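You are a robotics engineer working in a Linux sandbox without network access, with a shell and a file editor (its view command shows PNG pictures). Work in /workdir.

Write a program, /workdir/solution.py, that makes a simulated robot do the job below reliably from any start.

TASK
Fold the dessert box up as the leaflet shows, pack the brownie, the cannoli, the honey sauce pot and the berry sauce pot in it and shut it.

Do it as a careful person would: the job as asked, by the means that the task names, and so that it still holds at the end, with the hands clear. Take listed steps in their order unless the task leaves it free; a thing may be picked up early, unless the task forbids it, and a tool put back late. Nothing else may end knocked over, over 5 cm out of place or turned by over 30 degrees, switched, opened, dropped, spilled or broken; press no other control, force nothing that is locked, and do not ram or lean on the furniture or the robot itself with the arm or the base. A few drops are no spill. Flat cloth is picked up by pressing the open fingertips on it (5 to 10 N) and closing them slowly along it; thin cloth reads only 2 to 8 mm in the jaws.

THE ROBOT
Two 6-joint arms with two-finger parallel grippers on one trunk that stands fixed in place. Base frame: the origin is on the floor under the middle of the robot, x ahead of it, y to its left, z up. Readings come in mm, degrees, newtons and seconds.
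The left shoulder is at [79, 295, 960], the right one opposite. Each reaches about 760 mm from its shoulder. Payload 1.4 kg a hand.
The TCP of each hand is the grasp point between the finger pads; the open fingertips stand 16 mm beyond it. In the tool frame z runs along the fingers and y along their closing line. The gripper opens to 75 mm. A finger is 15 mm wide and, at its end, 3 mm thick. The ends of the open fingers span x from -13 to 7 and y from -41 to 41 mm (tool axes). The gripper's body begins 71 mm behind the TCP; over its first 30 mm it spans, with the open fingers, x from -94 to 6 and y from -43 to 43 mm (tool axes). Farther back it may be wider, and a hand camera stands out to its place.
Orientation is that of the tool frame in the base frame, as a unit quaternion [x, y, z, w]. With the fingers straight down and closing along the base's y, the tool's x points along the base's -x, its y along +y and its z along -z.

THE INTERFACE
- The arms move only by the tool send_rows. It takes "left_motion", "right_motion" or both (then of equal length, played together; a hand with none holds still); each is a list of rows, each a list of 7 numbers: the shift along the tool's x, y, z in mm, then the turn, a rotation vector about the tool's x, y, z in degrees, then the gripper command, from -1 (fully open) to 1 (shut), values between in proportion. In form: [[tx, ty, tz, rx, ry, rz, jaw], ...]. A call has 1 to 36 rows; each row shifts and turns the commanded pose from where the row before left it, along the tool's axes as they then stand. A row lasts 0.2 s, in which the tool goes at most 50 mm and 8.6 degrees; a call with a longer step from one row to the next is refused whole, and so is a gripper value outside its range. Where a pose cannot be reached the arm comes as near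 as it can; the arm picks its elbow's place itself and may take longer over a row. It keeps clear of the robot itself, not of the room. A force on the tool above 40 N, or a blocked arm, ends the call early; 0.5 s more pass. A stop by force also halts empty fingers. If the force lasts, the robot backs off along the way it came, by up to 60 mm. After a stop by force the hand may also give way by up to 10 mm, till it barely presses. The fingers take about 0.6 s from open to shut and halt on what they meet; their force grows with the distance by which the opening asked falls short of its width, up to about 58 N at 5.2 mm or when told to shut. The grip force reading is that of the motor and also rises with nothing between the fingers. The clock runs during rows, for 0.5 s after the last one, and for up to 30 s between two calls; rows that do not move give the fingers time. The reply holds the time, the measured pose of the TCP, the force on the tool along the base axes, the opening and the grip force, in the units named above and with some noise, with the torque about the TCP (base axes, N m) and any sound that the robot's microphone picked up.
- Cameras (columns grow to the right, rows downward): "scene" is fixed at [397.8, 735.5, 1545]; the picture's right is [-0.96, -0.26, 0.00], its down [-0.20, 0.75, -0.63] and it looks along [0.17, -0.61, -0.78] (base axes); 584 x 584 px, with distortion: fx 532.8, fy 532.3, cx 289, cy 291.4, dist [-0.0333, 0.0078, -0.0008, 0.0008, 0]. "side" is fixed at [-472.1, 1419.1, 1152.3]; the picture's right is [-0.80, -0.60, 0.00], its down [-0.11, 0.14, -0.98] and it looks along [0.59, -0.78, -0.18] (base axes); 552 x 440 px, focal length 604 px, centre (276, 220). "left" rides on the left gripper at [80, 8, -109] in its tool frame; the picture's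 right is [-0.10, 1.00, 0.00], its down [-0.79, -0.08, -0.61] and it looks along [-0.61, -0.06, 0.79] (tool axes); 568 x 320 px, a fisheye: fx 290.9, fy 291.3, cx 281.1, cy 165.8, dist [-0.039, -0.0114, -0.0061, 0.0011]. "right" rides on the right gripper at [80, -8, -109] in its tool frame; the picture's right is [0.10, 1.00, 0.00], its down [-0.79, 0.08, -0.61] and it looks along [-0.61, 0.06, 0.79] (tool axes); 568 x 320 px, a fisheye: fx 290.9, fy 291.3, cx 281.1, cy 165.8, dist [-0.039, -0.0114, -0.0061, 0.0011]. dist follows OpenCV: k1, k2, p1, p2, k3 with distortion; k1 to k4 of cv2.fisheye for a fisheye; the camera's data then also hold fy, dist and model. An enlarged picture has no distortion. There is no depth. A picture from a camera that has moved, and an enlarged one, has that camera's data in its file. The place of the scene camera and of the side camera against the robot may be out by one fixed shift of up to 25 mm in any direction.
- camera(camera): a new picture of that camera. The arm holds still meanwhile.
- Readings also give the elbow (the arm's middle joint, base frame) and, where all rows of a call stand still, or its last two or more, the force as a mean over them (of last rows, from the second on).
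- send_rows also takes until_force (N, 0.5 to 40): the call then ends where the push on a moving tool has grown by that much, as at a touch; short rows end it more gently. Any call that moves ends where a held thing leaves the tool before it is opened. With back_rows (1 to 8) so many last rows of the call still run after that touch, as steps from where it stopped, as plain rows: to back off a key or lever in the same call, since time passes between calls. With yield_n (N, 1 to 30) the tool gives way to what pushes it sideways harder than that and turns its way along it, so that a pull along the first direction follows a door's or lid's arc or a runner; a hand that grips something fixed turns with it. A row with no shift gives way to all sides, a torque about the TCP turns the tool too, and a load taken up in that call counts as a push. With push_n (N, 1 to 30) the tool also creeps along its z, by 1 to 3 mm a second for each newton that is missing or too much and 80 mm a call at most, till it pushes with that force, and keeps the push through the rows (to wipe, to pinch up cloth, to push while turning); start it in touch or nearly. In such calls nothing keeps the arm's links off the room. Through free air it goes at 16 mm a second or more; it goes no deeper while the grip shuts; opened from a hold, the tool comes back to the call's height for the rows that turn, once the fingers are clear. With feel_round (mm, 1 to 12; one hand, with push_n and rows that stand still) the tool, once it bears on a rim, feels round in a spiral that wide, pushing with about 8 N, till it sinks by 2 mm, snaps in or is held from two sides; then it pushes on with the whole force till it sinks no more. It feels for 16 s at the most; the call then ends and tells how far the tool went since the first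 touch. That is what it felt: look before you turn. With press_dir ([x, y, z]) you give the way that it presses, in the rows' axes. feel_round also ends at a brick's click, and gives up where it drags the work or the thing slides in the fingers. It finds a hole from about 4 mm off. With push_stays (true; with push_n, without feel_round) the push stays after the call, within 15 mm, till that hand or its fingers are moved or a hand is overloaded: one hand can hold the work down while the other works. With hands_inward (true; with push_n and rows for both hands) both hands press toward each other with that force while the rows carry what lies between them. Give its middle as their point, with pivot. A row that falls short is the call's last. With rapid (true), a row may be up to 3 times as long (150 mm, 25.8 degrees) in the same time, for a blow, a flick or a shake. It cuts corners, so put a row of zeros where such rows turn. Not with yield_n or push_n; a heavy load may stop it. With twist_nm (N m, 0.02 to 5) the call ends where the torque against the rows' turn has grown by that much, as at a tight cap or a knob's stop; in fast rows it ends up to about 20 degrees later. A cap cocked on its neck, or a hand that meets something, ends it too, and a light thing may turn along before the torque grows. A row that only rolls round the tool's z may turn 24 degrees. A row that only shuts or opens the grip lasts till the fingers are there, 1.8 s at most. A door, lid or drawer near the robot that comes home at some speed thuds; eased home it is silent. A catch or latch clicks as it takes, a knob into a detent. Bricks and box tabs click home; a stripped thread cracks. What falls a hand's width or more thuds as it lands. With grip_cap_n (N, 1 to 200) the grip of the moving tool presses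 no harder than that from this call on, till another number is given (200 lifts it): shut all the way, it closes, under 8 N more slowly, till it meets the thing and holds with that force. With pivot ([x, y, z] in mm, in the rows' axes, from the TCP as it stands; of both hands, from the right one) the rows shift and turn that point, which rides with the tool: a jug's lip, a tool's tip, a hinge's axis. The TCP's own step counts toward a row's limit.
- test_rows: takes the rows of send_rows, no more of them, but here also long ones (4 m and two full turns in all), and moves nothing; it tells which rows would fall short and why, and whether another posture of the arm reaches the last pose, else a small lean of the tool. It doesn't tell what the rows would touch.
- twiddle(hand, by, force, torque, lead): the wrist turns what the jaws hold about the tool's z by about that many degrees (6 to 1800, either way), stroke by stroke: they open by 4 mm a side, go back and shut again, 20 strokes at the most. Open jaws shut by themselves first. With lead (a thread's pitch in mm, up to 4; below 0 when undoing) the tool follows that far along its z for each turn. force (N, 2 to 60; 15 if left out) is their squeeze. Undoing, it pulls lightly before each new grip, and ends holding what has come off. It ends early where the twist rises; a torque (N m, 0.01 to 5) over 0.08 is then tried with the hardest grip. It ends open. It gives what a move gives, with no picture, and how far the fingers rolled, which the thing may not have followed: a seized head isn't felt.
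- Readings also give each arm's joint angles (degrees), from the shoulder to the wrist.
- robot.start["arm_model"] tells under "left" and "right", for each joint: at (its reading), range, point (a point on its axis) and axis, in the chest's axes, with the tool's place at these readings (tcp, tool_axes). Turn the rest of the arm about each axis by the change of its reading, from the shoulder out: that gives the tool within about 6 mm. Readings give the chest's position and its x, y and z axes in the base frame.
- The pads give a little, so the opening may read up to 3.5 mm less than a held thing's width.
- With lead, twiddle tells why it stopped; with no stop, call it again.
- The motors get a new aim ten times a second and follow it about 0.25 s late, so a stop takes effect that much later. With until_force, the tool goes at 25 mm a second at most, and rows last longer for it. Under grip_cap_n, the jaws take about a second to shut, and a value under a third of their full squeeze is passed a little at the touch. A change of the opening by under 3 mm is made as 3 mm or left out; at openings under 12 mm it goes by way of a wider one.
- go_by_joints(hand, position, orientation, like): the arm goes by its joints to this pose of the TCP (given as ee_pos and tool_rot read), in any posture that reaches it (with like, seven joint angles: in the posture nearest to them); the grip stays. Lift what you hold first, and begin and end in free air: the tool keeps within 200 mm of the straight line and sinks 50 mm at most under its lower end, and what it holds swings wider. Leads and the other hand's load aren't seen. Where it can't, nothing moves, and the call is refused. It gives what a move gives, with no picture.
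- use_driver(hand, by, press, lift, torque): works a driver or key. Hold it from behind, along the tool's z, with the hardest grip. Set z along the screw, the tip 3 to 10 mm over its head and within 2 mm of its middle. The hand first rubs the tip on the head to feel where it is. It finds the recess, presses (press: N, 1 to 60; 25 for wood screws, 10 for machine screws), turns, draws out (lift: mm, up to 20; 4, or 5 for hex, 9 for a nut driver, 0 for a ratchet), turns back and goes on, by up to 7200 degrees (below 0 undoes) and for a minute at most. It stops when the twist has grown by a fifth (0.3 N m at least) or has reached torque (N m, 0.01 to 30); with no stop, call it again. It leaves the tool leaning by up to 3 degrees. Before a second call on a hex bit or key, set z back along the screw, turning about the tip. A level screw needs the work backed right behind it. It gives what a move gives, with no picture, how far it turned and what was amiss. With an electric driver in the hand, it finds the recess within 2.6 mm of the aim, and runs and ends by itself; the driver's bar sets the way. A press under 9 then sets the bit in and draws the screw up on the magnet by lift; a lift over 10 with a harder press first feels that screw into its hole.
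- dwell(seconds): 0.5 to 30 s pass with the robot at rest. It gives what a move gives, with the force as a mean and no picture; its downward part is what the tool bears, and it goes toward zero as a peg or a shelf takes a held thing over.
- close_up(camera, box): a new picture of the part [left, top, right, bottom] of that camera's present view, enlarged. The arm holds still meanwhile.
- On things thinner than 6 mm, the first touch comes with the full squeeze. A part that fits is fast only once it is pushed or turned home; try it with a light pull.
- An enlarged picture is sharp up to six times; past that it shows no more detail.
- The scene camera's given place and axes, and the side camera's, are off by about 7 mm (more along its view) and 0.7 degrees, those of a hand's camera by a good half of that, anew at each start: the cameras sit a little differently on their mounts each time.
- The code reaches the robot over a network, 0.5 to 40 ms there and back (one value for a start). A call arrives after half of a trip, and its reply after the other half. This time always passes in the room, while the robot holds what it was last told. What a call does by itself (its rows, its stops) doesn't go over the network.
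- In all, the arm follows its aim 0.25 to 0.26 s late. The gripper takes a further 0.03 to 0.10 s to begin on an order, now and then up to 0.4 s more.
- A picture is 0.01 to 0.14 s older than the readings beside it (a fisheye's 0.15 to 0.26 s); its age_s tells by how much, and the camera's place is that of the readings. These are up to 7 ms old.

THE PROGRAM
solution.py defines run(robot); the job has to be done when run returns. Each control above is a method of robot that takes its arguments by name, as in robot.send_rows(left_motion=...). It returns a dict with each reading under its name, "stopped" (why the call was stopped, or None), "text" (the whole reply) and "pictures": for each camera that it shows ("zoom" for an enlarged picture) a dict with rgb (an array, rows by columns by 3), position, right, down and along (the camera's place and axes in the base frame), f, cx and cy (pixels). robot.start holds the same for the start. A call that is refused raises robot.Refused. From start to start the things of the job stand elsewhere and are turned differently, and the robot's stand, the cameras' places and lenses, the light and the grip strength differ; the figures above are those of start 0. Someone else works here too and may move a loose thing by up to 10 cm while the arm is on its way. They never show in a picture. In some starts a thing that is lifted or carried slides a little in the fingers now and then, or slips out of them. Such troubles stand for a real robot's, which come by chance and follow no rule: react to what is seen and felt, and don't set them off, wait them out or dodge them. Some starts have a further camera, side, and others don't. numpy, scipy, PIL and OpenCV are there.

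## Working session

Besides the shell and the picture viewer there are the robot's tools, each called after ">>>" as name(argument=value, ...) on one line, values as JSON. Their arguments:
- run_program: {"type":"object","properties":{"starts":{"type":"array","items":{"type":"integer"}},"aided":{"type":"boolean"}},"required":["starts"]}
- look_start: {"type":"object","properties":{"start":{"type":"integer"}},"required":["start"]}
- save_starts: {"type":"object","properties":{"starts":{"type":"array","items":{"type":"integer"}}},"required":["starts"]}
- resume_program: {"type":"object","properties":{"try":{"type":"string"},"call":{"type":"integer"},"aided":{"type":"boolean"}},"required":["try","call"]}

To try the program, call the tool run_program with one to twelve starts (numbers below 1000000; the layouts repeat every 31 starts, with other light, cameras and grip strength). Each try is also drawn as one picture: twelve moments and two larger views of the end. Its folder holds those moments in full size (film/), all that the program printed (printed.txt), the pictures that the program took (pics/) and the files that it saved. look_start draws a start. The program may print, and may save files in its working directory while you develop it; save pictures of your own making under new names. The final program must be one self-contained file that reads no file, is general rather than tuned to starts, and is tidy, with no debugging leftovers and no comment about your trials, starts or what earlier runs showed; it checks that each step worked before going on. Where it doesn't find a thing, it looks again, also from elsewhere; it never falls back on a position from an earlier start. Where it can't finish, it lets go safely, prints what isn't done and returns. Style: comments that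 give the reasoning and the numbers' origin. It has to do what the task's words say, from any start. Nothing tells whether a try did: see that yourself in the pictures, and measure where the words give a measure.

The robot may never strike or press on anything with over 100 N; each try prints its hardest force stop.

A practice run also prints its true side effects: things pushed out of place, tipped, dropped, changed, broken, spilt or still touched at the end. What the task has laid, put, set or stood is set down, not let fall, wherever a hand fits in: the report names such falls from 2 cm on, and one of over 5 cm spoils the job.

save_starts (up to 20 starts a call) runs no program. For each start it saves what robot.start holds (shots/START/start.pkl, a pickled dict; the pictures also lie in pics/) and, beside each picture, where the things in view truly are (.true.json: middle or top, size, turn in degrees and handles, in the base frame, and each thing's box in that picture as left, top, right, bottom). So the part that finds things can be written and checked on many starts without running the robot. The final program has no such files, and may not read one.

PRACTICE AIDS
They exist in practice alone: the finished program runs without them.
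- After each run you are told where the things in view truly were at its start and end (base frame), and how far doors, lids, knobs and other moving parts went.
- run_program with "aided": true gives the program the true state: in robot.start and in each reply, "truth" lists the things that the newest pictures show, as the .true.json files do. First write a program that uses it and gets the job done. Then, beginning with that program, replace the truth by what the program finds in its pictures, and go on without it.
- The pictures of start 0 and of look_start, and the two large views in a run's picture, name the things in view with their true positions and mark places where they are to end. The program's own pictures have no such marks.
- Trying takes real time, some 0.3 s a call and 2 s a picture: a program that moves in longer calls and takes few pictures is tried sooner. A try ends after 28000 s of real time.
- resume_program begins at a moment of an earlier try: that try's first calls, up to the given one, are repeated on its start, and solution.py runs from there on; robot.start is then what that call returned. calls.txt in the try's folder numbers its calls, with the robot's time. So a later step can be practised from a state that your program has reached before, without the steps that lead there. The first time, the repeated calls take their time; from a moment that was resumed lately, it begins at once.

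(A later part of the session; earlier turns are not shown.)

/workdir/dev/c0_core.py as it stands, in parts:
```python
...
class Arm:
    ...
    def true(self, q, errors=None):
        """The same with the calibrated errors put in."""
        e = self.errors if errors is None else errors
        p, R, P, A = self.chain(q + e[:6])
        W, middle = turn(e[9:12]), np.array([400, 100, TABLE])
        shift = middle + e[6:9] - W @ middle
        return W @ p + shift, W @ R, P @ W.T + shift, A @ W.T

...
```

```bash
cd /workdir; cat dev/c2_box.py dev/c3_plan.py
```

```text
# ---------------------------------------------------------------- the box as it is folded

SIDES = {'left': 1, 'right': -1}


def mirrored(half):
    return half + [(x, -y) for x, y in half[::-1]]


# Each panel: its parent, a point of its crease, the way it lies from there, its outline when flat.
PANELS = {'floor': (None, None, None, mirrored([(-64, 103), (64, 103)])),
          'front': ('floor', (-64, 0), -X, mirrored([(-129.5, 100), (-64, 100)])),
          'back': ('floor', (64, 0), X, mirrored([(64, 100), (128, 100)])),
          'lid': ('back', (128, 0), X, mirrored([(128, 92.5), (254, 92.5)])),
          'flap': ('lid', (254, 0), X, mirrored([(254, 88), (292, 88), (314.8, 65.3)]))}
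for name, s in SIDES.items():
    ear = [(68, 100), (70.3, 160.8), (112.4, 160.8), (126.5, 135.6), (127.7, 100)]
    for key, parent, crease, outline in (
            ('front ear', 'front', 100, [(-x, y) for x, y in ear]), ('back ear', 'back', 100, ear),
            ('outer', 'floor', 103, [(-66, 103), (-66, 168), (66, 168), (66, 103)]),
            ('top', name + ' outer', 168, [(-62, 168), (-62, 175), (62, 175), (62, 168)]),
            ('inner', name + ' top', 175, [(-61.4, 175), (-59.4, 239.4), (59.4, 239.4), (61.4, 175)]),
            ('wing', 'lid', 92, [(133, 92), (139.6, 111.9), (151.5, 125.7), (185.1, 148), (226.7, 148), (249, 92)])):
        PANELS[name + ' ' + key] = parent, (0, s * crease), s * Y, [(x, s * y) for x, y in outline]


class Box(Place):
    """The box: its place and the angle of each crease (0 flat, 90 folded)."""

    def __init__(self, x, y, yaw, angles=None):
        super().__init__(x, y, yaw)
        self.angles = dict(angles or dict.fromkeys(PANELS, 0.0))

    def folded(self, angles):
        return Box(*self.xya, {**self.angles, **angles})

    def frame(self, name):
        """Turn and shift that take a point of the flat blank to its place on this panel."""
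        parent, crease, outward, _ = PANELS[name]
        if parent is None:
            return self.R, self.p
        R, t = self.frame(parent)
        crease, fold = np.array([*crease, CARD / 2]), rot(cross(outward, Z), self.angles[name])
        return R @ fold, t + R @ (crease - fold @ crease)

    def on(self, name, point):
        R, t = self.frame(name)
        return np.asarray(point, float) @ R.T + t

    def pose(self, point, R, gap, finger=None, force=(0, 0, 0), jaw=None):
        """A step of a path, from the box frame: the point is that of the fingertip that lies
        towards `finger` (else the middle), which presses with `force`."""
        point, force = np.asarray(point, float), np.asarray(force, float)
        offset = np.zeros(3) if finger is None else R[:, 1] * np.sign(R[:, 1] @ finger) * gap / 2
        return (self(point - offset), self.R @ R, gap if jaw is None else jaw,
                np.r_[self.R @ force, self.R @ cross(offset, force)])

    def tip(self, arm, finger=None):
        """Where that fingertip is read to be, in the box frame."""
        p, R = arm.pose()
        side = 0 if finger is None else np.sign(R[:, 1] @ self.R @ finger)
        return self.local(p + side * R[:, 1] * arm.width / 2)

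    def distance(self, points, names):
        """Distance of each point from the nearest of these panels."""
        best = np.full(len(points), np.inf)
        for name in names:
            R, t = self.frame(name)
            flat, a = (points - t) @ R, np.array(PANELS[name][3], float)
            edge, to = np.roll(a, -1, 0) - a, flat[:, None, :2] - a
            along = np.clip((to * edge).sum(2) / (edge * edge).sum(1), 0, 1)
            beside = np.linalg.norm(to - along[..., None] * edge, axis=2).min(1)
            side = edge[:, 0] * to[..., 1] - edge[:, 1] * to[..., 0]
            beside[(side >= 0).all(1) | (side <= 0).all(1)] = 0
            best = np.minimum(best, np.hypot(beside, flat[:, 2] - CARD / 2) - CARD / 2)
        return best


# ---------------------------------------------------------------- planning

ARM_GAP = 22     # the robot's own check between the arms is this much wider than my balls at worst


class Sweep:
    """All the balls of an arm along its way, given as (joint readings, gap, ...) steps."""

    def __init__(self, arm, steps):
        balls = [arm_balls(arm, step[0], step[1]) for step in steps]
        self.centres, self.radii = np.vstack([b[0] for b in balls]), np.concatenate([b[1] for b in balls])
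        self.room = min(arm.room(step[0]) for step in steps)

    def to_arm(self, other):
        return (cdist(self.centres, other.centres) - self.radii[:, None] - other.radii).min() - ARM_GAP

    def to_box(self, boxes, panels=PANELS, thicker=0):
        """Clearance from these panels; balls up to radius `thicker` (the fingers' ends) may touch."""
        use = self.radii > thicker
        return min((box.distance(self.centres[use], panels) - self.radii[use]).min() for box in boxes)

    def to_room(self, above=0):
        """Clearance of the hand's body from the table, and of all from the robot's shelf."""
        x, _, z = self.centres.T
        shelf = np.hypot(np.maximum(x - 160, 0), np.maximum(np.abs(z - 832) - 33, 0)) - 12
        table = np.where((self.radii > 9) | (above > 0), z - TABLE - above, np.inf)
        return (np.minimum(shelf, table) - self.radii).min()


def resting(arm):
    return Sweep(arm, [(arm.goal, arm.gap)])


def reach(arm, p, R):
    """Joint readings for a pose, or None."""
    away = p - arm.points[0]
    for roll in (50, -50):
        seed = np.array([0, 30, 85, 60, 90, roll], float)
        seed[0] = arm.at[0] + np.sign(arm.axes[0, 2]) * (azimuth(away) - azimuth(arm.points[3] - arm.points[0]))
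        q = arm.solve(p, R, seed)
        if q is not None:
            return q


def follow(arm, path):
    """Steps (joint readings, gap) at the poses of a path, or None where one is out of reach."""
    steps = []
    for p, R, gap, *_ in path:
        q = arm.solve(p, R, steps[-1][0]) if steps else reach(arm, p, R)
        if q is None:
            return None
        steps.append((q, max(gap, 0)))
    return steps


def travel(rig, arm, pose, box, gap=None):
    """Bring a hand through free air to a pose, round the box and the other arm."""
    gap = (pose[2] if len(pose) > 2 else arm.gap) if gap is None else gap
    q, idle = reach(arm, *pose[:2]), rig.other(arm)
    if q is None:
        raise Failed('the %s arm does not reach %s' % (arm.name, np.round(pose[0])))
    if not idle.force.any() and Sweep(arm, [(q, gap)]).to_arm(resting(idle)) < 10:
        park(rig, idle, box)
    other = resting(idle)
    if arm.lost:
        rig.regain(arm)

    def clearance(line):
        sweep = Sweep(arm, [(v, g) for v in line for g in {arm.gap, gap}])
        return min(sweep.to_arm(other) + 15, sweep.to_box([box]), sweep.to_room(20) + 10)
    nodes = [arm.goal, q, reach(arm, *parked(arm))]
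    for end in nodes[:2]:
        p, R = arm.true(end)[:2]
        home = unit((arm.points[0] - p) * [1, 1, 0])
        side = Y * np.sign(arm.points[0, 1])
        for shift in (-70 * R[:, 2], 70 * Z, 150 * Z, 100 * Z + 90 * home, 190 * Z + 90 * home, 100 * Z + 130 * side):
            nodes.append(arm.solve(p + shift, R, end))
    nodes = [n for n in nodes if n is not None]
    slack = [min(25, clearance([n])) for n in nodes]
    length = cdist(*[np.array(nodes) * [8, 7, 5, 3, 3, 2]] * 2)     # roughly mm at the hand
    cost, checked = length + 30, set()
    while True:     # shortest route; its legs are looked at only when they are wanted
        before = dijkstra(cost, indices=1, return_predecessors=True)[1]
        route = [0]
        while route[-1] != 1:
            route.append(before[route[-1]])
        legs = [leg for leg in zip(route, route[1:]) if leg not in checked]
        if not legs:
            break
        for i, j in legs:
            t = np.linspace(0, 1, int(length[i, j] / 25) + 3)[1:-1]
            wanted = np.interp(t, [0, 0.3, 0.7, 1], [slack[i] if i < 2 else 25, 22, 22, slack[j] if j < 2 else 25])
            line = nodes[i] + t[:, None] * (nodes[j] - nodes[i])
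            short = max(min(w, 22) - 3 - clearance([v]) for w, v in zip(wanted, line))
            cost[i, j] = cost[j, i] = length[i, j] + 30 + 100 * max(short, 0)
            checked |= {(i, j), (j, i)}
    rig.swing(arm, [nodes[i] for i in route[1:]], gap)


def park(rig, arm, box):
    if np.linalg.norm(arm.true(arm.goal)[0] - parked(arm)[0]) > 5:
        travel(rig, arm, parked(arm), box)


def leaning(towards, tilt, roll):
    """Tool orientation whose fingers point down and by `tilt` to this azimuth; unrolled, the
    camera is on the side that the fingers point away from."""
    return rot(Z, towards) @ rot(Y, -tilt) @ rot(Z, roll) @ DOWN


def plan_hold(arm, box, points, work, boxes):
    """The best way to press on the floor, at one of these points, clear of the other arm's work."""
    best = -np.inf, None, None
    for rank, point in enumerate(points):
        point = np.array([*point, CARD])
        heading = azimuth(box(point) - arm.points[0]) - box.xya[2]
        for tilt, aside, roll in product((15, 28, 40), (0, -35, 35), (0, -45, 45, -90, 90)):
            R = leaning(heading + aside, tilt, roll)
            q = reach(arm, *box.pose(point, R, 0)[:2])
            if q is None:
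                continue
            sweep = Sweep(arm, [(q, 0)])
            price = 1.5 * rank + tilt / 20 + abs(aside) / 35
            score = min(25, 2 * (sweep.room - 6), sweep.to_room())
            if score - price > best[0]:
                score = min(score, sweep.to_arm(work))
            if score - price > best[0]:
                score = min(score, sweep.to_box(boxes, list(PANELS)[1:], 4) + 10)
            if score - price > best[0] and arm.solve(box(point + [0, 0, 50]), box.R @ R, q) is not None:
                best = score - price, point, R
    return best


def hold(rig, arm, box, point, R, force=20):
    """Press the floor on the table with the shut fingers."""
    travel(rig, arm, box.pose(point + 45 * Z, R, 0), box)
    rig.move({arm: [box.pose(point + 14 * Z, R, 0)]}, 120)
    point = point - 0.8 * (box.tip(arm) - point) * [1, 1, 0]     # make up for what the soft joints missed
    press = force * unit(0.4 * R[:, 2] - 0.6 * Z)     # partly along the fingers, as the wrist is weak across them
    rig.move({arm: [box.pose(point, R, 0), box.pose(point, R, 0, None, press)]}, 70)


def lift_off(rig, arm, height=45):
    p, R = arm.true(arm.goal)[:2]
    rig.move({arm: [(p, R), (p + height * Z, R)]}, 200)
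```

```bash
cd /workdir; cat dev/dbg.py dev/x_tools.py dev/e23.py
```

```text
import pickle, os, time, glob
np.set_printoptions(precision=1, suppress=True, linewidth=200)
SH={'front wall':'F','back wall':'B','right front ear':'rfe','left front ear':'lfe','right back ear':'rbe','left back ear':'lbe','right outer wall':'rO','left outer wall':'lO','right wall top':'rT','left wall top':'lT','right inner wall':'rI','left inner wall':'lI','lid':'lid','tuck flap':'tuck','right lid wing':'rw','left lid wing':'lw'}
LONG={'F':'front','B':'back','lid':'lid','tuck':'flap'}
for n in ('left','right'): LONG.update({n[0]+k:n+' '+v for k,v in dict(fe='front ear',be='back ear',O='outer',T='top',I='inner',w='wing').items()})
def angles(r): return {SH.get(t['name'][12:],t['name']):t['now'] for t in r.get('truth',[]) if 'now' in t}
def truth(r,thr=0.8,only=None):
    b=[t for t in r.get('truth',[]) if t['name']=='dessert box']
    if not b: return ''
    t=b[0]
    global _LB; cur='box(%d,%d,%d,y%d,t%s) '%(*t['centre'],t['yaw']+90,t['tilt']); out='' if cur==globals().get('_LB') and only else cur; _LB=cur
    return out+' '.join('%s=%.0f'%kv for kv in sorted(angles(r).items()) if abs(kv[1])>thr and (only is None or kv[0] in only))
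def montage(ims,name,cols=3,size=440):
    ims=[cv2.resize(i,(size,int(size*i.shape[0]/i.shape[1])),interpolation=cv2.INTER_AREA) for i in ims]
    H=max(i.shape[0] for i in ims); ims=[np.pad(i,((0,H-i.shape[0]),(0,0),(0,0))) for i in ims]
    for k,i in enumerate(ims): cv2.putText(i,str(k),(4,20),0,0.7,(255,255,0),2)
    cols=min(cols,len(ims))
    while len(ims)%cols: ims.append(np.zeros_like(ims[0]))
    cv2.imwrite(name+'.png',np.vstack([np.hstack(ims[i:i+cols]) for i in range(0,len(ims),cols)])[:,:,::-1])
def dzoom(robot,view,cam,pt,half):
    u=view.project(np.array([pt],float))[0]; h=half*view.f[0]/np.linalg.norm(np.array(pt)-view.p); H,W=view.rgb.shape[:2]
    r=robot.close_up(camera=cam,box=[float(max(0,u[0]-h)),float(max(0,u[1]-h)),float(min(W,u[0]+h)),float(min(H,u[1]+h))])
    return r['pictures']['zoom']
def startno():
    import re
    return int(re.findall(r'start(\d+)',os.getcwd())[-1])
class Count:
    def __init__(s,robot): s.r=robot; s.n=0; s.start=robot.start; s.Refused=robot.Refused
    def __getattr__(s,k):
        f=getattr(s.r,k)
        def g(**kw): s.n+=1; s.last=f(**kw); return s.last
        return g
LAB=None
class Lab:
    """stages with checkpoints; truth stands in for vision"""
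    def __init__(s,robot):
        global LAB; LAB=s
        s.robot=robot=Count(robot); s.ims=[]; s.done=None; s.only=None
        t=robot.start.get('time_s',0)
        if t>0.01:
            fs=sorted(glob.glob('/workdir/dev/ck/%d_*.pkl'%startno()),key=os.path.getmtime)
            fs=[f for f in fs if abs(float(f.split('_')[-1][:-4])-t)<0.6]
            ck=pickle.load(open(fs[-1],'rb')); s.start=ck['start']; cur=robot.start; robot.start=s.start; s.g=Rig(robot); s.g.reply=cur
            for a in s.g.arms: a.__dict__.update(ck[a.name]); a.read(cur)
            s.box=Box(*ck['xya'],ck['angles']); s.done=ck['done']; robot.n=ck['n']; s.mem=ck['mem']
        else:
            s.start=robot.start; s.g=Rig(robot); s.box=Box(0,0,0); s.sense(); s.mem={}
            cal='/workdir/dev/cal%d.pkl'%startno()
            s.g.move({a:[parked(a)] for a in s.g.arms},240)
            if os.path.exists(cal):
                for a in s.g.arms: a.errors=pickle.load(open(cal,'rb'))[a.name]
            else:
                for a in s.g.arms[::-1]: survey(s.g,a,s.box)
                pickle.dump({a.name:a.errors for a in s.g.arms},open(cal,'wb'))
        s.cams={c:View(s.start['pictures'][c]) for c in ('scene','side') if c in s.start['pictures']}
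    def sense(s):
        r=s.g.reply; b=[t for t in r['truth'] if t['name']=='dessert box'][0]
        s.box=Box(b['centre'][0],b['centre'][1],b['yaw']+90,{**s.box.angles,**{LONG[k]:v for k,v in angles(r).items()}})
        return s.box
    def mark(s,name):
        os.makedirs('/workdir/dev/ck',exist_ok=True); t=s.g.reply['time_s']
        if 'left_ee_pos' not in s.robot.last: s.g.reply=s.robot.dwell(seconds=0.5); t=s.g.reply['time_s']
        ck=dict(start=s.start,xya=s.box.xya,angles=s.box.angles,done=name,n=s.robot.n,mem=s.mem,**{a.name:{k:v for k,v in a.__dict__.items() if k!='views'} for a in s.g.arms})
        pickle.dump(ck,open('/workdir/dev/ck/%d_%s_%.1f.pkl'%(startno(),name,t),'wb')); print('## %s: call %d t %.1f'%(name,s.robot.n,t),truth(s.g.reply))
    def play(s,*stages):
        names=[f.__name__ for f in stages]
        for f in stages[names.index(s.done)+1 if s.done else 0:]:
            f(s); s.mark(f.__name__)
    def go(s,arm,path,tag=None,speed=150,finger=None,**kw):
        s.g.move({arm:path},speed,**kw)
        if tag is not None: s.rep(arm,tag,finger)
    def rep(s,arm,tag='',finger=None):
        r=s.g.reply
        print('%.0f'%r['time_s'],tag,arm.name[0],s.box.tip(arm,finger).round(),'F',(arm.felt@s.box.R).round(),'w',arm.width,truth(r,only=s.only))
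    def shot(s,p,half=150,cam='side'):
        if cam not in s.cams: cam='scene'
        s.ims.append(dzoom(s.robot,s.cams[cam],cam,s.box(p),half)['rgb']); montage(s.ims,'m')
LOG=[]; STRICT=True
def note(g):
    r=g.reply; LOG.append(dict(r={k:v for k,v in r.items() if k not in('pictures',)},aim={a.name:a.aim for a in g.arms},goal={a.name:a.goal for a in g.arms},force={a.name:a.force for a in g.arms})); pickle.dump(LOG,open('log.pkl','wb'))
    extra=[x for x in r['text'].split('\n') if not x.startswith(('left_','right_','chest','time_s','left joints','right joints','stops so far'))]
    if extra: print('  !!',r['time_s'],*extra)
    if STRICT and ('out of reach' in r['text'] or r.get('stopped')): raise SystemExit('stop')
def trace(arm,extra):
    L=LAB; print('%.0f'%L.g.reply['time_s'],'  push',L.box.tip(arm,getattr(L,'finger',None)).round(),'w%.0f'%arm.width,'e',((arm.pose()[0]-arm.true(arm.goal)[0])@L.box.R).round(),'f',(arm.force[:3]@L.box.R).round(),truth(L.g.reply,only=L.only))
def held(L,worker,path,boxes,points,H=20,first=True):
    g=L.g; holder=g.other(worker); steps=follow(worker,path); assert steps,'worker unreachable'
    work=Sweep(worker,steps); t=time.time(); sc,pt,R=plan_hold(holder,L.box,points,work,boxes)
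    print('hold',round(sc),pt,(R[:,2]*100).round(),(R[:,0]*100).round(),'work room',round(work.room),round(work.to_room()),'t',round(time.time()-t,1))
    if sc<-15: raise Failed('no hold')
    hold(g,holder,L.box,pt,R,H); L.rep(holder,'hold')
    if first: travel(g,worker,path[0],L.box)
def pick(arm,paths,other=None,boxes=None,panels=None,floor=-30):
    best=-np.inf,None
    for k,(price,path) in enumerate(paths):
        if 20-price<=best[0]: continue
        steps=follow(arm,path)
        if steps:
            sw=Sweep(arm,steps); parts=[2*(sw.room-6),sw.to_room()-5,sw.to_arm(other) if other else 99,sw.to_box(boxes,panels,4)+10 if boxes else 99]; sc=min(20,*parts)-price
            if sc>best[0]: best=sc,k,np.round(parts)
    print('pick',*best); assert best[1] is not None and best[0]>floor,'unreachable'
    return best[1]
def tool(out,tilt,side=1,aside=0,along=0):
    """fingers point inward (against out) by tilt, closing in that plane"""
    ax=cross(Z,out); return rot(Z,aside)@rot(ax,tilt)@rot(out,along)@axes(-Z,side*ax)
def real(): return 'FAKE' not in globals()
def carry(L,arm,to,y=40):
    g=L.g; b=L.box; lean=b.angles['front']-90
    def path(R,b): 
        pt=np.array([-64,y,1.4])+rot(Y,lean)@[0,0,25]
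        return [b.pose(pt-70*R[:,2],R,36),b.pose(pt,R,36)]+[Box(*(b.xya+t*(np.array(to)-b.xya))).pose(pt,R,3,jaw=0) for t in np.linspace(0,1,9)]
    opts=[(abs(a)/10,tool(-X,-lean,s,0,a)) for s in (1,-1) for a in (0,-15,15,-30,30)]
    R=opts[pick(arm,[(c,path(R,b)) for c,R in opts])][1]; P=path(R,b)
    park(g,g.other(arm),b); travel(g,arm,P[0],b); g.move({arm:P[1:2]},120); g.move({arm:P[2:3]},60,grip_cap_n=30,wait=3); L.rep(arm,'pinch')
    L.go(arm,P[3:],'drag',90,wait=1); p=P[-1][0]; R=P[-1][1]
    g.move({arm:[(p-2*R[:,2],R,36),(p-4*R[:,2],R,36),(p-6*R[:,2],R,36),(p-75*R[:,2],R,36)]},150); L.box=Box(*to,b.angles); L.sense()
def grip_pose(b,o,angle,r=30,gap=3,jaw=0,force=(0,0,0),T=None):
    """pinch of the front wall; T=(hinge point, rotation) tips the whole box"""
    k,along,y=o; W=rot(Y,angle-90); R=W@rot(X,along)@tool(-X,0,k)
    p=np.array([-64,y,1.4])+W@[0,0,30]-(r-30)*R[:,2]
    if T is not None: p,R=T[0]+T[1]@(p-T[0]),T[1]@R
    return b.pose(p,R,gap,None,force,jaw)
def grab(L,h,o):
    g=L.g; b=L.box; F=b.angles['front']
    travel(g,h,grip_pose(b,o,F,95,36,36),b); g.move({h:[grip_pose(b,o,F,30,36,36)]},120); g.move({h:[grip_pose(b,o,F)]},60,grip_cap_n=200,wait=3); L.rep(h,'pinch')
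def let_go(L,arm,gap=36,back=70):
    g=L.g; p,R=arm.true(arm.goal)[:2]; z=R[:,2]
    g.move({arm:[(p-z,R,gap),(p-2*z,R,gap),(p-3*z,R,gap),(p-4*z,R,gap),(p-back*z,R,gap)]},150)
def backwall(L):
    L.box=Box(390,163,51,{**L.box.angles,'front':43,'back':44,'flap':62}); L.mem['o2']=(1,-20,0); l,r=L.g.arms; hold(L.g,r,L.box,np.array([20,-190,CARD]),leaning(-30,40,0))
def over_parts(b,o):
    R=rot(X,o[1])@tool(X,o[2],o[0])
    def at(a,r,f=0,out=0,z=0): return b.pose(np.array([64,40,1.4])+rot(-Y,a)@[r,0,-4-out]+z*Z+out*X*0,R,75,-X,rot(-Y,a)@[0,0,f])
    def ridge(a,f=0,back=0,z=-22): return b.pose(np.array([64,40,1.4])+rot(-Y,a)@[190,0,0]+[9+back,0,z],R,75,-X,[-f,0,0])
    return [[ridge(50,0,22,70)],[ridge(50,0,22,-15)],[ridge(60,1.5),ridge(75,1.5),ridge(90,1.5)],[at(100,150,2),at(106,100,3)],[at(115,56,3)],[at(128,54,4)],[at(140,54,6)],[at(151,54,9)],[at(151,54,9)],[at(135,54,4),at(110,54,1),at(95,54,0,15),at(90,60,0,35,200)]]
def over(L):
    g=L.g; l,r=g.arms; b=L.sense(); L.only=['F','B','lid','tuck','lbe']; Q=over_parts(b,L.mem['o2']); L.finger=-X; L.rep(l,'start')
    travel(g,l,Q[0][0],b); L.go(l,Q[1],'behind',150,-X); L.go(l,Q[2],'90',150,-X); L.go(l,Q[3],'106',150,-X); g.push(l,Q[4:9],120,12); pass
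    g.reply=L.robot.dwell(seconds=7); L.rep(l,'7s',-X); L.go(l,Q[9][:-1],'off',150,-X)
    p,R=r.true(r.goal)[:2]; g.move({r:[(p,R),(p-60*R[:,2],R)]},200); L.box=b.folded({'back':90}); L.sense()
def ear_path(b,name,wall,o):
    s=SIDES[name]; e=1 if wall=='back' else -1; key='%s %s ear'%(name,wall); a0=min(b.angles[key],0); az0,az1,tilt,r0,r1=o
    def pose(a,f,out=0):
        st=b.folded({key:a,wall:min(b.angles[wall],90) if a>0 else b.angles[wall]}); t=np.clip(a/110,0,1)
        p=b.local(st.on(key,[e*90,s*143,-3-out]))
        return b.pose(p,leaning(s*(az0+t*(az1-az0)),tilt,s*(r0+t*(r1-r0))),0,None,b.R.T@st.frame(key)[0]@[0,0,f])
    p=pose(a0,0,20); return [(p[0]-55*p[1][:,2],*p[1:]),p,pose(a0,0),pose(25,2),pose(55,2.5),pose(85,3),pose(110,3),pose(135,3.5),pose(100,1),pose(70,0),pose(60,0,25)]
def ear_plans(L,b,name,other=None):
    P=[]
    for wall,opts in (('front',[(abs(r)/30+abs(t-35)/5+abs(z+80)/10,(-45,z,t,r,r+d)) for r in (0,30,-30,60) for d in (30,0) for t in (35,45) for z in (-80,-60)]),
                      ('back',[(0,(z,-20,50,r0,r1)) for z in (-80,-100) for r0,r1 in((90,30),(90,60),(60,60))])):
        o=opts[pick(getattr(L.g,name),[(c,ear_path(b,name,wall,o)[:8]) for c,o in opts],other,[b],['lid','back','flap',name+' wing'])][1]; print(o); P.append(ear_path(b,name,wall,o))
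    return P
def wing_pose(b,name,o,wing,back,gap=3,jaw=0,out=0,f=0):
    s=SIDES[name]; k,gam=o; st=b.folded({'back':back,name+' wing':wing}); R=b.R.T@st.frame(name+' wing')[0]
    a=np.array([cos(gam),s*sin(gam),0]); p=b.local(st.on(name+' wing',[195,s*126,1.4]+out*a))
    return b.pose(p,R@axes(-a,k*cross(Z,a)*s),gap,None,[-f,0,0],jaw)
def wing(L,name):
    g=L.g; b=L.sense(); arm=getattr(g,name); c=name[0]; L.only=['F','B','lid',c+'w',c+'be']; B=b.angles['back']
    def parts(o): w=lambda *a,**k: wing_pose(b,name,o,*a,**k); return [[w(0,B,60,60,65)],[w(0,B,60,60)],[w(0,B)],[w(-40,88)],[w(-18,94,f=1.5)]]
    opts=[(abs(m-40)/10,(k,m)) for k in (1,-1) for m in (40,20,60,0)]
    o=opts[pick(arm,[(c,[p[-1] for p in parts(o)]) for c,o in opts],resting(g.other(arm)))][1]; P=parts(o); print(o)
    travel(g,arm,P[0][0],b); g.move({arm:P[1]},130); L.go(arm,P[2],'pinch',60,grip_cap_n=200,wait=3); L.go(arm,P[3],'twist',120,wait=12); L.go(arm,P[4],'fwd',100,wait=2)
    let_go(L,arm,40,65); L.box=b.folded({'back':90,name+' wing':-18}); L.sense()
def roll_parts(b,s,o,x=-15):
    u=s*Y; ax=cross(u,Z); a0=b.angles[('left' if s>0 else 'right')+' outer']
    def up(outer,psi,tilt,gap,d=57,f=2):
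        p=np.array([x,s*103,1.4])+rot(ax,outer)@(65*u)+rot(ax,psi)@(d*u-1.4*Z)
        return b.pose(p,tool(u,tilt,o[0],0,o[1]),gap,-u,rot(ax,psi)@(f*Z))
    def at(z,tilt,gap,f=(0,0),jaw=None,y=105): return b.pose([x,s*y,z],tool(u,tilt,o[0],0,o[1]),gap,u,[0,s*f[0],f[1]],jaw)
    return [[at(30,50,0,y=275),at(13,50,0,y=262),at(11,50,0,y=226)],[up(12,17,50,0,f=1),up(30,36,50,20,f=1.3)],
            [up(52,58,50,55,f=1),up(72,83,50,75,f=1.5)],[up(90,112,50,75),up(90,132,48,75)],[up(90,152,40,72)],[up(90,170,28,66)],
            [at(46,14,58,(-1,-1))],[at(44,2,52,(-1,-1))],[at(34,0,46,(0,-1))],[at(26,0,34,(0,-1))],[at(22,0,20,(0,-1))],[at(20,0,9,(0,0),0)],[at(22,0,30,y=107),at(24,0,30,y=110),at(26,0,30,y=113),at(100,0,30,y=113)]]
def best(L,b,name,other=None,want=10):
    s=SIDES[name]; arm=getattr(L.g,name)
    opts=[(abs(abs(a)-want)/10,(k,a)) for k in (1,-1) for a in (0,20,-20,30,-30,10,-10)]
    o=opts[pick(arm,[(c,[p[-1] for p in roll_parts(b,s,o)]) for c,o in opts],other,[b.folded({'back':88})],['lid',name+' wing'])][1]; print(o); return roll_parts(b,s,o)
def lifted(b,o,h,f=0):
    p,*rest=grip_pose(b,o,91,force=(0,0,-f)); return (p+h*Z+(128-np.sqrt(128**2-h*h))*b.R[:,0],*rest)
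def take(L,name,to):
    g=L.g; b=L.sense(); s=SIDES[name]; arm=getattr(g,name); h=g.other(arm); F=b.angles['front']; L.only=['F','B']
    there=Box(*to,{**b.angles,'front':85})
    work=Sweep(arm,follow(arm,[p[-1] for p in best(L,there,name)])+sum([follow(arm,p[2:8]) for p in ear_plans(L,there,name)],[]))
    opts=[(abs(a-25)/10+abs(y-35)/10,(k,s*a,-s*y)) for k in (1,-1) for a in (25,15,35) for y in (35,50,65)]
    ok=[(c,o) for c,o in opts if follow(h,[grip_pose(b,o,F,95,36),grip_pose(b,o,F,30,36),grip_pose(b,o,90)]+[lifted(there,o,55)])]
    o=L.mem['o']=ok[pick(h,[(c,[grip_pose(there,o,91)]) for c,o in ok],work,[there],['flap','lid'])][1]; print(o)
    park(g,arm,b); grab(L,h,o); L.go(h,[grip_pose(b,o,F,force=(0,0,-3)),grip_pose(b,o,90,force=(0,0,-4))],'upright',100)
    L.go(h,[grip_pose(Box(*(b.xya+t*(np.array(to)-b.xya))),o,90,force=(0,0,-1)) for t in np.linspace(0,1,6)],'drag',100,wait=1); b=L.box=Box(*to,{**b.angles,'front':85})
    L.go(h,[grip_pose(b,o,85,force=(0,0,-20))],'press',60,wait=1); L.sense(); estimate(L,h)
def estimate(L,h):
    o=L.mem['o']; p,R=h.pose(); n=R[:,1]*np.sign(R[:,1]@L.box.R[:,0]); yaw=azimuth(n); lean=np.degrees(np.arcsin(-n[2]))
    c=p-rot(Z,yaw)@(np.array([-64,o[2],0])+rot(Y,lean)@[0,0,30]); print('  est',c[:2],round(yaw,1),round(90+lean),'z',round(p[2]-TABLE,1),'true',L.box.xya)
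def ears(L,name):
    g=L.g; b=L.sense(); arm=getattr(g,name); L.only=['F','B',name[0]+'fe',name[0]+'be',name[0]+'w','lid']; s=SIDES[name]
    for p,wall in zip(ear_plans(L,b,name,resting(g.other(arm))),('front','back')):
        travel(g,arm,p[0],L.box,0); g.move({arm:p[1:3]},150); L.go(arm,p[3:5],'55',100); L.go(arm,p[5:8],'135',100)
        g.reply=L.robot.dwell(seconds=5); L.rep(arm,'5s')
        L.go(arm,p[8:],'off',200); L.box.angles['%s %s ear'%(name,wall)]=78; L.sense()
    L.box.angles['back']=80; L.sense()
    if real() and min(L.box.angles[name+' front ear'],L.box.angles[name+' back ear'])<55: raise SystemExit
def under(L,name):
    g=L.g; b=L.sense(); s=SIDES[name]; arm=getattr(g,name); h=g.other(arm); c=name[0]; L.only=['F','B',c+'O',c+'T',c+'I',c+'fe',c+'be']; o=L.mem['o']; u=s*Y
    P=L.mem['P']=best(L,b,name,resting(h)); travel(g,arm,P[0][0],b)
    L.go(h,[lifted(b,o,0),lifted(b,o,25),lifted(b,o,55)],'lift',100); L.go(arm,P[0][1:],'under',100,-u); L.shot([0,s*170,40],150)
    g.move({h:[lifted(b,o,25),lifted(b,o,0,2),lifted(b,o,0,20)],arm:P[1][:1]},80,wait=1); L.rep(h,'down'); L.sense(); estimate(L,h)
def sweep(L,name):
    g=L.g; b=L.sense(); s=SIDES[name]; arm=getattr(g,name); c=name[0]; L.only=['F','B',c+'O',c+'T',c+'I',c+'fe',c+'be']; u=s*Y
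    P=L.mem['P']=best(L,b,name,resting(g.other(arm))); L.finger=-u
    L.go(arm,P[1][1:],'s1',100,-u,grip_cap_n=15); g.push(arm,P[2:6],120); L.shot([0,s*100,60],120)
def rollover(L,name):
    g=L.g; b=L.sense(); s=SIDES[name]; arm=getattr(g,name); c=name[0]; L.only=['F','B',c+'O',c+'T',c+'I',c+'fe',c+'be']; u=s*Y
    P=L.mem['P']; L.finger=u
    if real() and (b.angles[name+' top']+b.angles[name+' inner']<60 or b.angles[name+' outer']>97): raise SystemExit
    g.push(arm,P[6:9],70,12); L.shot([0,s*100,60],120); g.push(arm,P[9:12],70,12); g.reply=L.robot.dwell(seconds=1); L.rep(arm,'end',u); L.shot([0,s*100,40],110); L.ims.append(g.look(g.other(arm)).rgb) if real() else 0; montage(L.ims,'m')
    L.go(arm,P[12],'off',150,u); L.shot([0,s*100,40],110)
def rtake(L): take(L,'right',(390,175,-25))
def rears(L): ears(L,'right')
def rwing(L): wing(L,'right')
def runder(L): under(L,'right')
def rsweep(L): sweep(L,'right')
def rroll(L): rollover(L,'right')
def run(robot):
    Lab(robot).play(backwall,over,rtake,rears,rwing,runder,rsweep,rroll)
```

```bash
cd /workdir; ls runs/041_start21 runs/040_start21 | head -40; cat dev/fake.py; cat dev/e8.py | head -60; cat dev/e21.py
```

```text
runs/040_start21:
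calls.txt
film
film.png
log.pkl
m.png
pics
printed.txt
solution.py

runs/041_start21:
calls.txt
film
film.png
log.pkl
m.png
pics
printed.txt
solution.py
"""Ideal kinematic stand-in: catches reach errors before a real try."""
import sys,pickle,json,glob,os
import numpy as np
ns={}; exec(compile(open('/workdir/solution.py').read(),'solution.py','exec'),ns)
s=int(sys.argv[1]); st=pickle.load(open(f'/workdir/shots/{s%31}/start.pkl','rb'))
st['truth']=json.load(open(f'/workdir/shots/{s%31}/pics/000_scene.true.json'))['things']
from scipy.spatial.transform import Rotation as Rot
class R:
    class Refused(Exception): pass
    start=st
    def __init__(s): s.a={h:ns['Arm'](h,st) for h in('left','right')}; s.r=dict(st); s.r['text']='time_s'; s.n=0
    def send_rows(s,**k):
        s.r=dict(s.r); s.n+=1
        for h,a in s.a.items():
            rows=k.get(h+'_motion')
            if not rows: continue
            p=np.array(s.r[h+'_ee_pos']); Q=ns['from_quat'](s.r[h+'_tool_rot']); n=len(rows)
            for w in rows:
                assert np.linalg.norm(w[:3])<=50 and np.linalg.norm(w[3:6])<=8.6
                p=p+Q@w[:3]; Q=Q@ns['turn'](w[3:6]); q=a.solve(p+16*Q[:,2],Q,a.q)
                if q is None: print('  FAKE unreachable',h,p,a.q)
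                else: a.q=q
            s.r[h+'_ee_pos']=list(p); s.r[h+'_tool_rot']=list(Rot.from_matrix(Q).as_quat()); s.r[h+'_joint angles']=list(np.insert(a.q,2,0)); s.r[h+'_grip_width']=(1-rows[-1][6])*37.5
            d=ns['between'](*[ns['arm_balls'](v,v.q,40) for v in s.a.values()])
            if d<12: print('  FAKE arms near',h,round(d),'call',s.n); 
        s.r['time_s']+=0.2*n+0.5; return s.r
    def dwell(s,seconds): s.r['time_s']+=seconds; return s.r
    def camera(s,camera): return s.r
    def close_up(s,camera,box): return dict(s.r,pictures={'zoom':st['pictures']['scene']})
ns['startno']=lambda:s; ns['montage']=lambda *a,**k:None
if 'Lab' in ns:
    ns['Lab'].mark=lambda *a:None; ns['trace']=lambda *a:None; ns['Arm'].missing=lambda s:np.zeros(3); ns['FAKE']=1; ns['STIFF']=ns['STIFF']*1e4
    if len(sys.argv)<3: ns['Lab'].rep=lambda *a,**k:None; ns['print']=lambda *a,**k:None
    ns['survey']=lambda *a:None; s0=ns['Lab'].sense; ns['Lab'].sense=lambda L:s0(L) if not L.box.xya.any() else L.box; ex=os.path.exists
    ns['pickle']=type('P',(),dict(load=staticmethod(lambda f:dict(left=np.zeros(18),right=np.zeros(18))),dump=staticmethod(lambda *a:None)))
    ns['open']=lambda *a:None
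os.chdir('/tmp'); r=R(); ns['run'](r); print('fake ok',s,round(r.r['time_s']),'s',r.n,'calls')
def land(L,arm,pose,point,finger,height=(40,14,4)):
    """pose(shift) -> path entry; come down in stages, making up for the error read on the way"""
    bias=np.zeros(3)
    for h in height:
        L.g.move({arm:[pose(bias+h*Z)]},200 if h==height[0] else 70)
        err=L.box.tip(arm,finger)-point-h*Z; print('   land',h,err)
        bias[:2]-=0.8*err[:2]
    return bias
def front(L):
    g=L.g; l=g.left; b=L.box; L.only=['F']
    h=np.array([-62,60,CARD]); u=-X; ax=cross(u,Z); R0=axes(-Z,Y)
    def pose(a,gap,H=0,shift=0,jaw=None): return b.pose(h+shift,rot(ax,a)@R0,gap,-u,-H*Z,jaw)
    g.move({l:[pose(-3,75,0,90*Z)]},240)
    bias=land(L,l,lambda d:pose(-3,75,0,d+2*X),h+2*X,-u)
    L.go(l,[pose(-3,75,4,bias+2*X),pose(-3,75,22,bias+2*X)],'press',40,-u)
    h=L.box.tip(l,-u); h[2]=CARD
    for k,(C,top) in enumerate([(10,36),(14,38),(20,38),(20,38),(20,38)]):
        L.go(l,[pose(-3,l.width-5,22,jaw=0)],'close',60,-u,wait=4,grip_cap_n=C)
        w=l.width
        if w<10: break
        L.go(l,[pose(top,w,22,jaw=0)],'roll',60,-u)
        if l.width<10: break
        L.go(l,[pose(top,l.width,22,jaw=75),pose(-3,min(75,l.width+12),22,jaw=75)],'back',80,-u)
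    L.shot([-64,60,30],100)
def lean(L):
    g=L.g; l=g.left; b=L.sense(); L.only=['F']; R0=axes(-Z,Y)
    def pose(a,H=0,up=0,jaw=0): return b.pose(np.array([-64,60,0])+rot(Y,a)@[0,0,4+up],rot(Y,a)@R0,3,None,-H*Z,jaw)
    L.go(l,[pose(0,6)],'pinch',60,grip_cap_n=40,wait=2)
    for a in (12,23):
        L.go(l,[pose(a,6)],'lean%d'%a,60,wait=1)
    L.go(l,[pose(5,6),pose(5,0,jaw=60),pose(0,0,100,jaw=60)],'free',100)
    g.reply=L.robot.dwell(seconds=3); L.rep(l,'3s')
def run(robot):
    Lab(robot).play(front,lean)
def front(L): L.box.angles['front']=50
def move1(L):
    L.box=Box(390,146,75,L.box.angles); l=L.g.left; L.g.move({l:[L.box.pose([-64,60,60],axes(-Z,Y),3)]})
def drag(L,arm,to):
    g=L.g; b=L.box; p,R=arm.true(arm.goal)[:2]; p,R=b.local(p),b.R.T@R
    L.go(arm,[Box(*(b.xya+t*(np.array(to)-b.xya))).pose(p,R,3,jaw=0) for t in np.linspace(0,1,6)],'drag',100,wait=1); L.box=Box(*to,b.angles)
def turn50(L):
    L.only=['F']; L.sense(); drag(L,L.g.left,(385,146,50)); let_go(L,L.g.left,40); L.sense()
def stroke(L):
    g=L.g; l,r=g.arms; L.only=['F','B','lid','tuck']; b=L.sense(); u=X; h=np.array([248,40,CARD])
    def pose(o,a,gap,H=0,shift=0,jaw=None): return b.pose(h+shift,tool(u,-a,o[0],0,o[1]),gap,-u,-H*Z,jaw)
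    opts=[(abs(a)/5,(k,a)) for k in (1,-1) for a in (0,-10,10)]
    o=opts[pick(l,[(c,[pose(o,-3,75,0,50*Z),pose(o,-3,75),pose(o,48,65)]) for c,o in opts])][1]; print(o)
    travel(g,l,pose(o,-3,75,0,45*Z),b); bias=np.zeros(3)
    for z in (14,4):
        g.move({l:[pose(o,-3,75,0,bias+z*Z)]},70); err=b.tip(l,-u)-h-z*Z; print('   land',z,err); bias[:2]-=0.8*err[:2]
    L.go(l,[pose(o,-3,75,4,bias),pose(o,-3,75,20,bias)],'press',40,-u)
    h=b.tip(l,-u); h[2]=CARD
    for C in (7,9,14):
        L.go(l,[pose(o,-3,l.width-5,20,jaw=0)],'close',60,-u,wait=4,grip_cap_n=C); w=l.width
        L.go(l,[pose(o,48,w,20,jaw=0)],'roll',75,-u,wait=4)
        if l.width<22: break
        L.go(l,[pose(o,48,l.width,20,jaw=75),pose(o,-3,min(75,l.width+12),20,jaw=75)],'back',90,-u)
    g.reply=L.robot.dwell(seconds=3); L.rep(l,'3s',-u)
    L.go(l,[pose(o,48,l.width,20,jaw=60),pose(o,20,60,12),pose(o,10,60,0),pose(o,5,60,0,15*Z)],'open',100,-u)
    L.box=b.folded({'flap':66}); L.sense()
def chain(b,o,plate,psi,f=(0,0),d=22,gap=3,jaw=0):
    p=np.array([64,o[2],1.4])+rot(-Y,plate)@(189.5*X)+rot(-Y,psi)@(d*X)
    return b.pose(p,rot(-Y,psi-90)@rot(X,o[1])@tool(X,0,o[0]),gap,None,rot(-Y,plate)@[f[0],0,f[1]],jaw)
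def swing_parts(b,o):
    c=lambda *a,**k: chain(b,o,*a,**k)
    return [[c(0,90,gap=60,jaw=60)],[c(0,90)],[c(a,np.interp(a,[0,20,95],[90,100,148]),(0,1.6)) for a in (10,20,35,50,65,80,95)],[c(80,140,(0,1)),c(65,128),c(52,116)]]
def over_parts(b,o):
    R=rot(X,o[1])@tool(X,o[2],o[0])
    def at(a,r,f=0,out=0,z=0): return b.pose(np.array([64,40,1.4])+rot(-Y,a)@[r,0,-4-out]+z*Z+out*X*0,R,75,-X,rot(-Y,a)@[0,0,f])
    def ridge(a,f=0,back=0,z=-22): return b.pose(np.array([64,40,1.4])+rot(-Y,a)@[190,0,0]+[9+back,0,z],R,75,-X,[-f,0,0])
    return [[ridge(50,0,22,70)],[ridge(50,0,22,-15)],[ridge(60,1.5),ridge(75,1.5),ridge(90,1.5)],[at(100,150,2),at(106,100,3)],[at(112,56,5)],[at(126,54,6)],[at(140,54,7)],[at(155,54,9)],[at(155,54,9)],[at(135,54,4),at(110,54,1),at(95,54,0,15),at(90,60,0,35,200)]]
def backwall(L):
    g=L.g; l,r=g.arms; b=L.sense(); L.only=['F','B','lid','tuck','lbe']
    k=1 if (b.R.T@l.pose()[1][:,0])@tool(X,0,1)[:,0]>0 else -1
    opts=[(abs(a)/10,(k,a,40)) for a in (0,-10,10,-20,20)]
    o=opts[pick(l,[(c,sum(swing_parts(b,o),[])) for c,o in opts])][1]; P=swing_parts(b,o); print(o)
    opts=[(abs(a)/10+abs(t-10)/10,(k,a,t)) for a in (0,-10,10,-20,20) for t in (10,0,20)]
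    o2=opts[pick(l,[(c,sum(over_parts(b,o),[])[:-1]) for c,o in opts])][1]; Q=over_parts(b,o2); print(o2); L.mem['o2']=o2
    held(L,l,sum(P,[])[::2]+sum(Q,[])[:-1:2],[b.folded({'back':a}) for a in (100,130,158)],[(20,-190),(20,-215),(0,-225)],18,first=False); b=L.sense(); P=swing_parts(b,o)
    g.move({l:P[0]},100); L.go(l,P[1],'pinch',60,grip_cap_n=200,wait=3)
    L.go(l,P[2][:3],'35',130); L.go(l,P[2][3:],'95',170); g.reply=L.robot.dwell(seconds=3); L.rep(l,'3s'); L.shot([80,0,90],220)
    L.go(l,P[3],'down',170); let_go(L,l,60,60); L.box=b.folded({'back':52}); L.sense()
def over(L):
    g=L.g; l,r=g.arms; b=L.sense(); L.only=['F','B','lid','tuck','lbe']; Q=over_parts(b,L.mem['o2']); L.finger=-X; L.rep(l,'start')
    travel(g,l,Q[0][0],b); L.go(l,Q[1],'behind',150,-X); L.go(l,Q[2],'90',150,-X); L.go(l,Q[3],'106',150,-X); g.push(l,Q[4:9],120,18); L.shot([30,0,60],190)
    g.reply=L.robot.dwell(seconds=7); L.rep(l,'7s',-X); L.go(l,Q[9][:-1],'off',150,-X)
    p,R=r.true(r.goal)[:2]; g.move({r:[(p,R),(p-60*R[:,2],R)]},200); L.box=b.folded({'back':90}); L.sense(); L.shot([60,0,80],220)
def run(robot):
    Lab(robot).play(front,move1,turn50,stroke,backwall,over)
```

View /workdir/runs/041_start21/m.png

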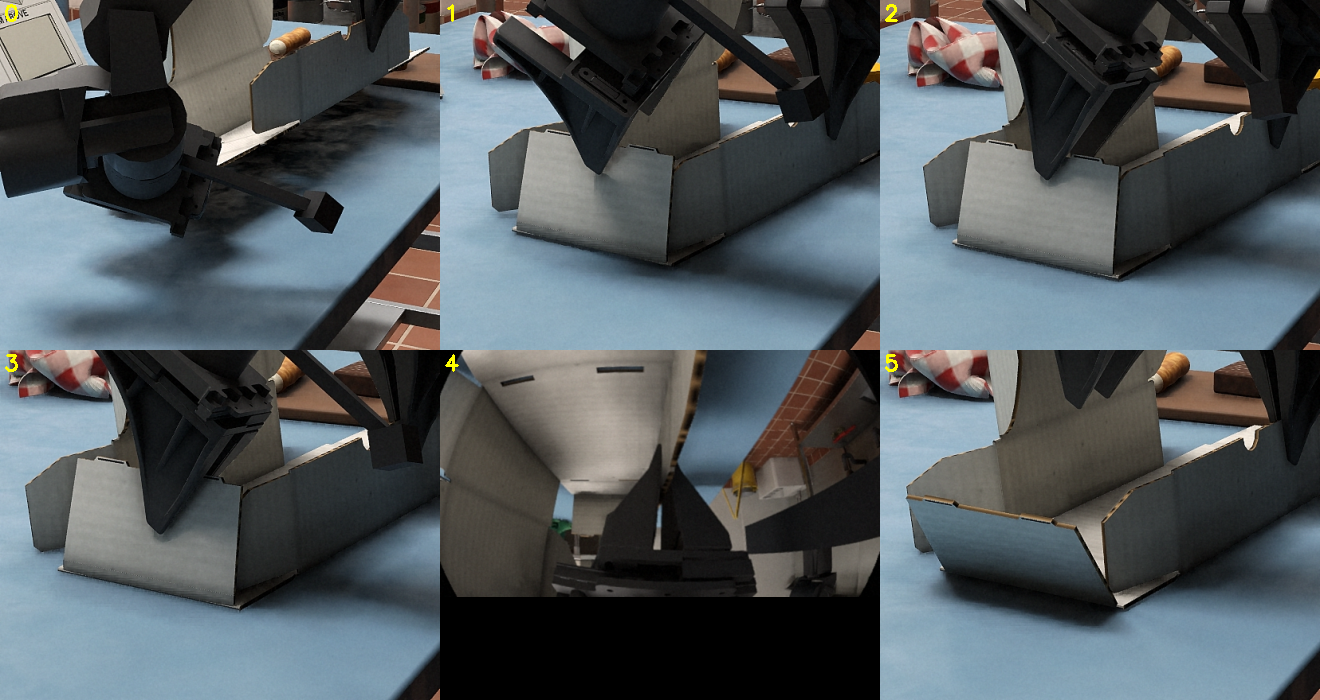

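```bash
cd /workdir; python3 - <<'E'
import json
for t in json.load(open('shots/21/pics/000_scene.true.json'))['things']:
    if 'now' not in t: print({k:v for k,v in t.items() if k not in('box',)})
E
tail -30 runs/040_start21/printed.txt | cut -c1-200
```

```text
{'name': 'dessert box', 'centre': [386.0, 152.0, 741.0], 'size': [206.0, 128.0, 3.0], 'yaw': -87.0, 'tilt': 0, 'foot_top_z': [740.0, 743.0]}
{'name': 'brownie', 'centre': [471.0, -182.0, 762.0], 'size': [50.0, 46.0, 20.0], 'yaw': -103.0, 'tilt': 0, 'foot_top_z': [752.0, 772.0]}
{'name': 'dessert box inside', 'top': [390.0, 152.0, 743.0], 'size': [162.0, 101.0], 'yaw': -87.0}
{'name': 'cannoli', 'centre': [546.0, -178.0, 763.0], 'size': [86.0, 27.0, 22.0], 'yaw': -91.0, 'tilt': 0, 'foot_top_z': [752.0, 774.0]}
{'name': 'honey sauce pot', 'centre': [399.0, -141.0, 762.0], 'size': [44.0, 44.0, 21.0], 'yaw': -95.0, 'tilt': 0, 'foot_top_z': [752.0, 773.0]}
{'name': 'berry sauce pot', 'centre': [329.0, -190.0, 762.0], 'size': [44.0, 44.0, 21.0], 'yaw': -95.0, 'tilt': 0, 'foot_top_z': [752.0, 773.0]}
73 back l [267.  33.   6.] F [-2.  2. 23.] w 74.8 tuck=30
74 close l [263.  37.   3.] F [-4.  3. 21.] w 55.9 box(391,162,742,y51,t0) tuck=30
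78 roll l [258.  36.   7.] F [-0. -1. 18.] w 15.4 box(392,163,742,y51,t0) tuck=118
81 3s l [258.  36.   7.] F [-0. -1. 18.] w 15.4 box(391,163,742,y51,t0) tuck=120
84 open l [259.  33.  18.] F [-6.  6.  1.] w 60.0 tuck=68
## stroke: call 39 t 84.0 box(391,163,742,y51,t0) rbe=1 rw=1 tuck=68
pick 20.0 0 [39. 73. 99. 99.]
(1, 0, 40)
pick 17.0 10 [21. 76. 99. 99.]
(1, -20, 0)
hold 21 [  20.  -190.     2.8] [ 60.  22. -77.] [-75.  48. -45.] work room 16 78 t 0.6
92 hold r [  25. -192.    2.] F [-2. -2. 18.] w 0.0 tuck=68
94 pinch l [254.  44.  21.] F [ 6. -3.  0.] w 2.0 box(391,162,742,y51,t0) tuck=89
96 35 l [211.  44. 130.] F [ 5. -6. -0.] w 2.2 box(390,161,744,y52,t0) B=28 lid=12 tuck=68
98 95 l [ 30.  43. 195.] F [ 5.  6. -1.] w 2.2 box(392,164,742,y51,t0) B=91 lid=9 tuck=48
102 3s l [ 30.  43. 195.] F [ 5.  6. -1.] w 2.2 B=92 lid=8 tuck=48
104 down l [173.  44. 168.] F [-2.  6. -1.] w 2.2 box(390,162,744,y52,t1) B=52 lid=2 tuck=63
## backwall: call 50 t 105.3 box(390,163,742,y51,t0) B=44 rbe=1 rw=1 tuck=62
105 start l [146.  34. 227.] F [ 0.  0. -2.] w 59.6 B=44 tuck=62
109 behind l [214.  43. 129.] F [ 1. -0.  2.] w 74.6 B=44 tuck=62
111 90 l [ 65.  43. 168.] F [ 5. -4.  2.] w 74.6 box(389,161,742,y52,t0) B=88 lid=5 tuck=64
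112 106 l [24. 51. 96.] F [2. 1. 3.] w 74.6 B=111 lid=6
113   push [16. 56. 52.] w75 e [-31.  15.  -8.] f [-5. -0. -2.] B=134 lid=3
114   push [19. 54. 44.] w75 e [-17.  14.  -6.] f [-2. -1. -4.] box(389,161,741,y52,t0) B=136 lbe=-2 lid=2
115   push [15. 54. 41.] w75 e [-11.  14.  -1.] f [ 0. -1. -5.] B=140 lbe=-5 lid=2
116   push [11. 55. 36.] w75 e [-6. 15.  6.] f [  2.  -3. -10.] B=144 lbe=-14 lid=2
117   push [ 8. 57. 33.] w75 e [-8. 17.  3.] f [  3.  -6. -16.] B=147 lbe=-22 lid=2
124 7s l [ 8. 57. 33.] F [ 1.  9. 29.] w 74.8 B=162 lbe=-76 lid=2
126 off l [81. 38. 53.] F [-4.  5.  0.] w 74.6 box(389,161,742,y52,t0) B=100 lbe=-39 lid=2
## over: call 65 t 129.2 box(388,160,741,y52,t0) B=98 lbe=-39 lid=2 rbe=-39 rw=1
```

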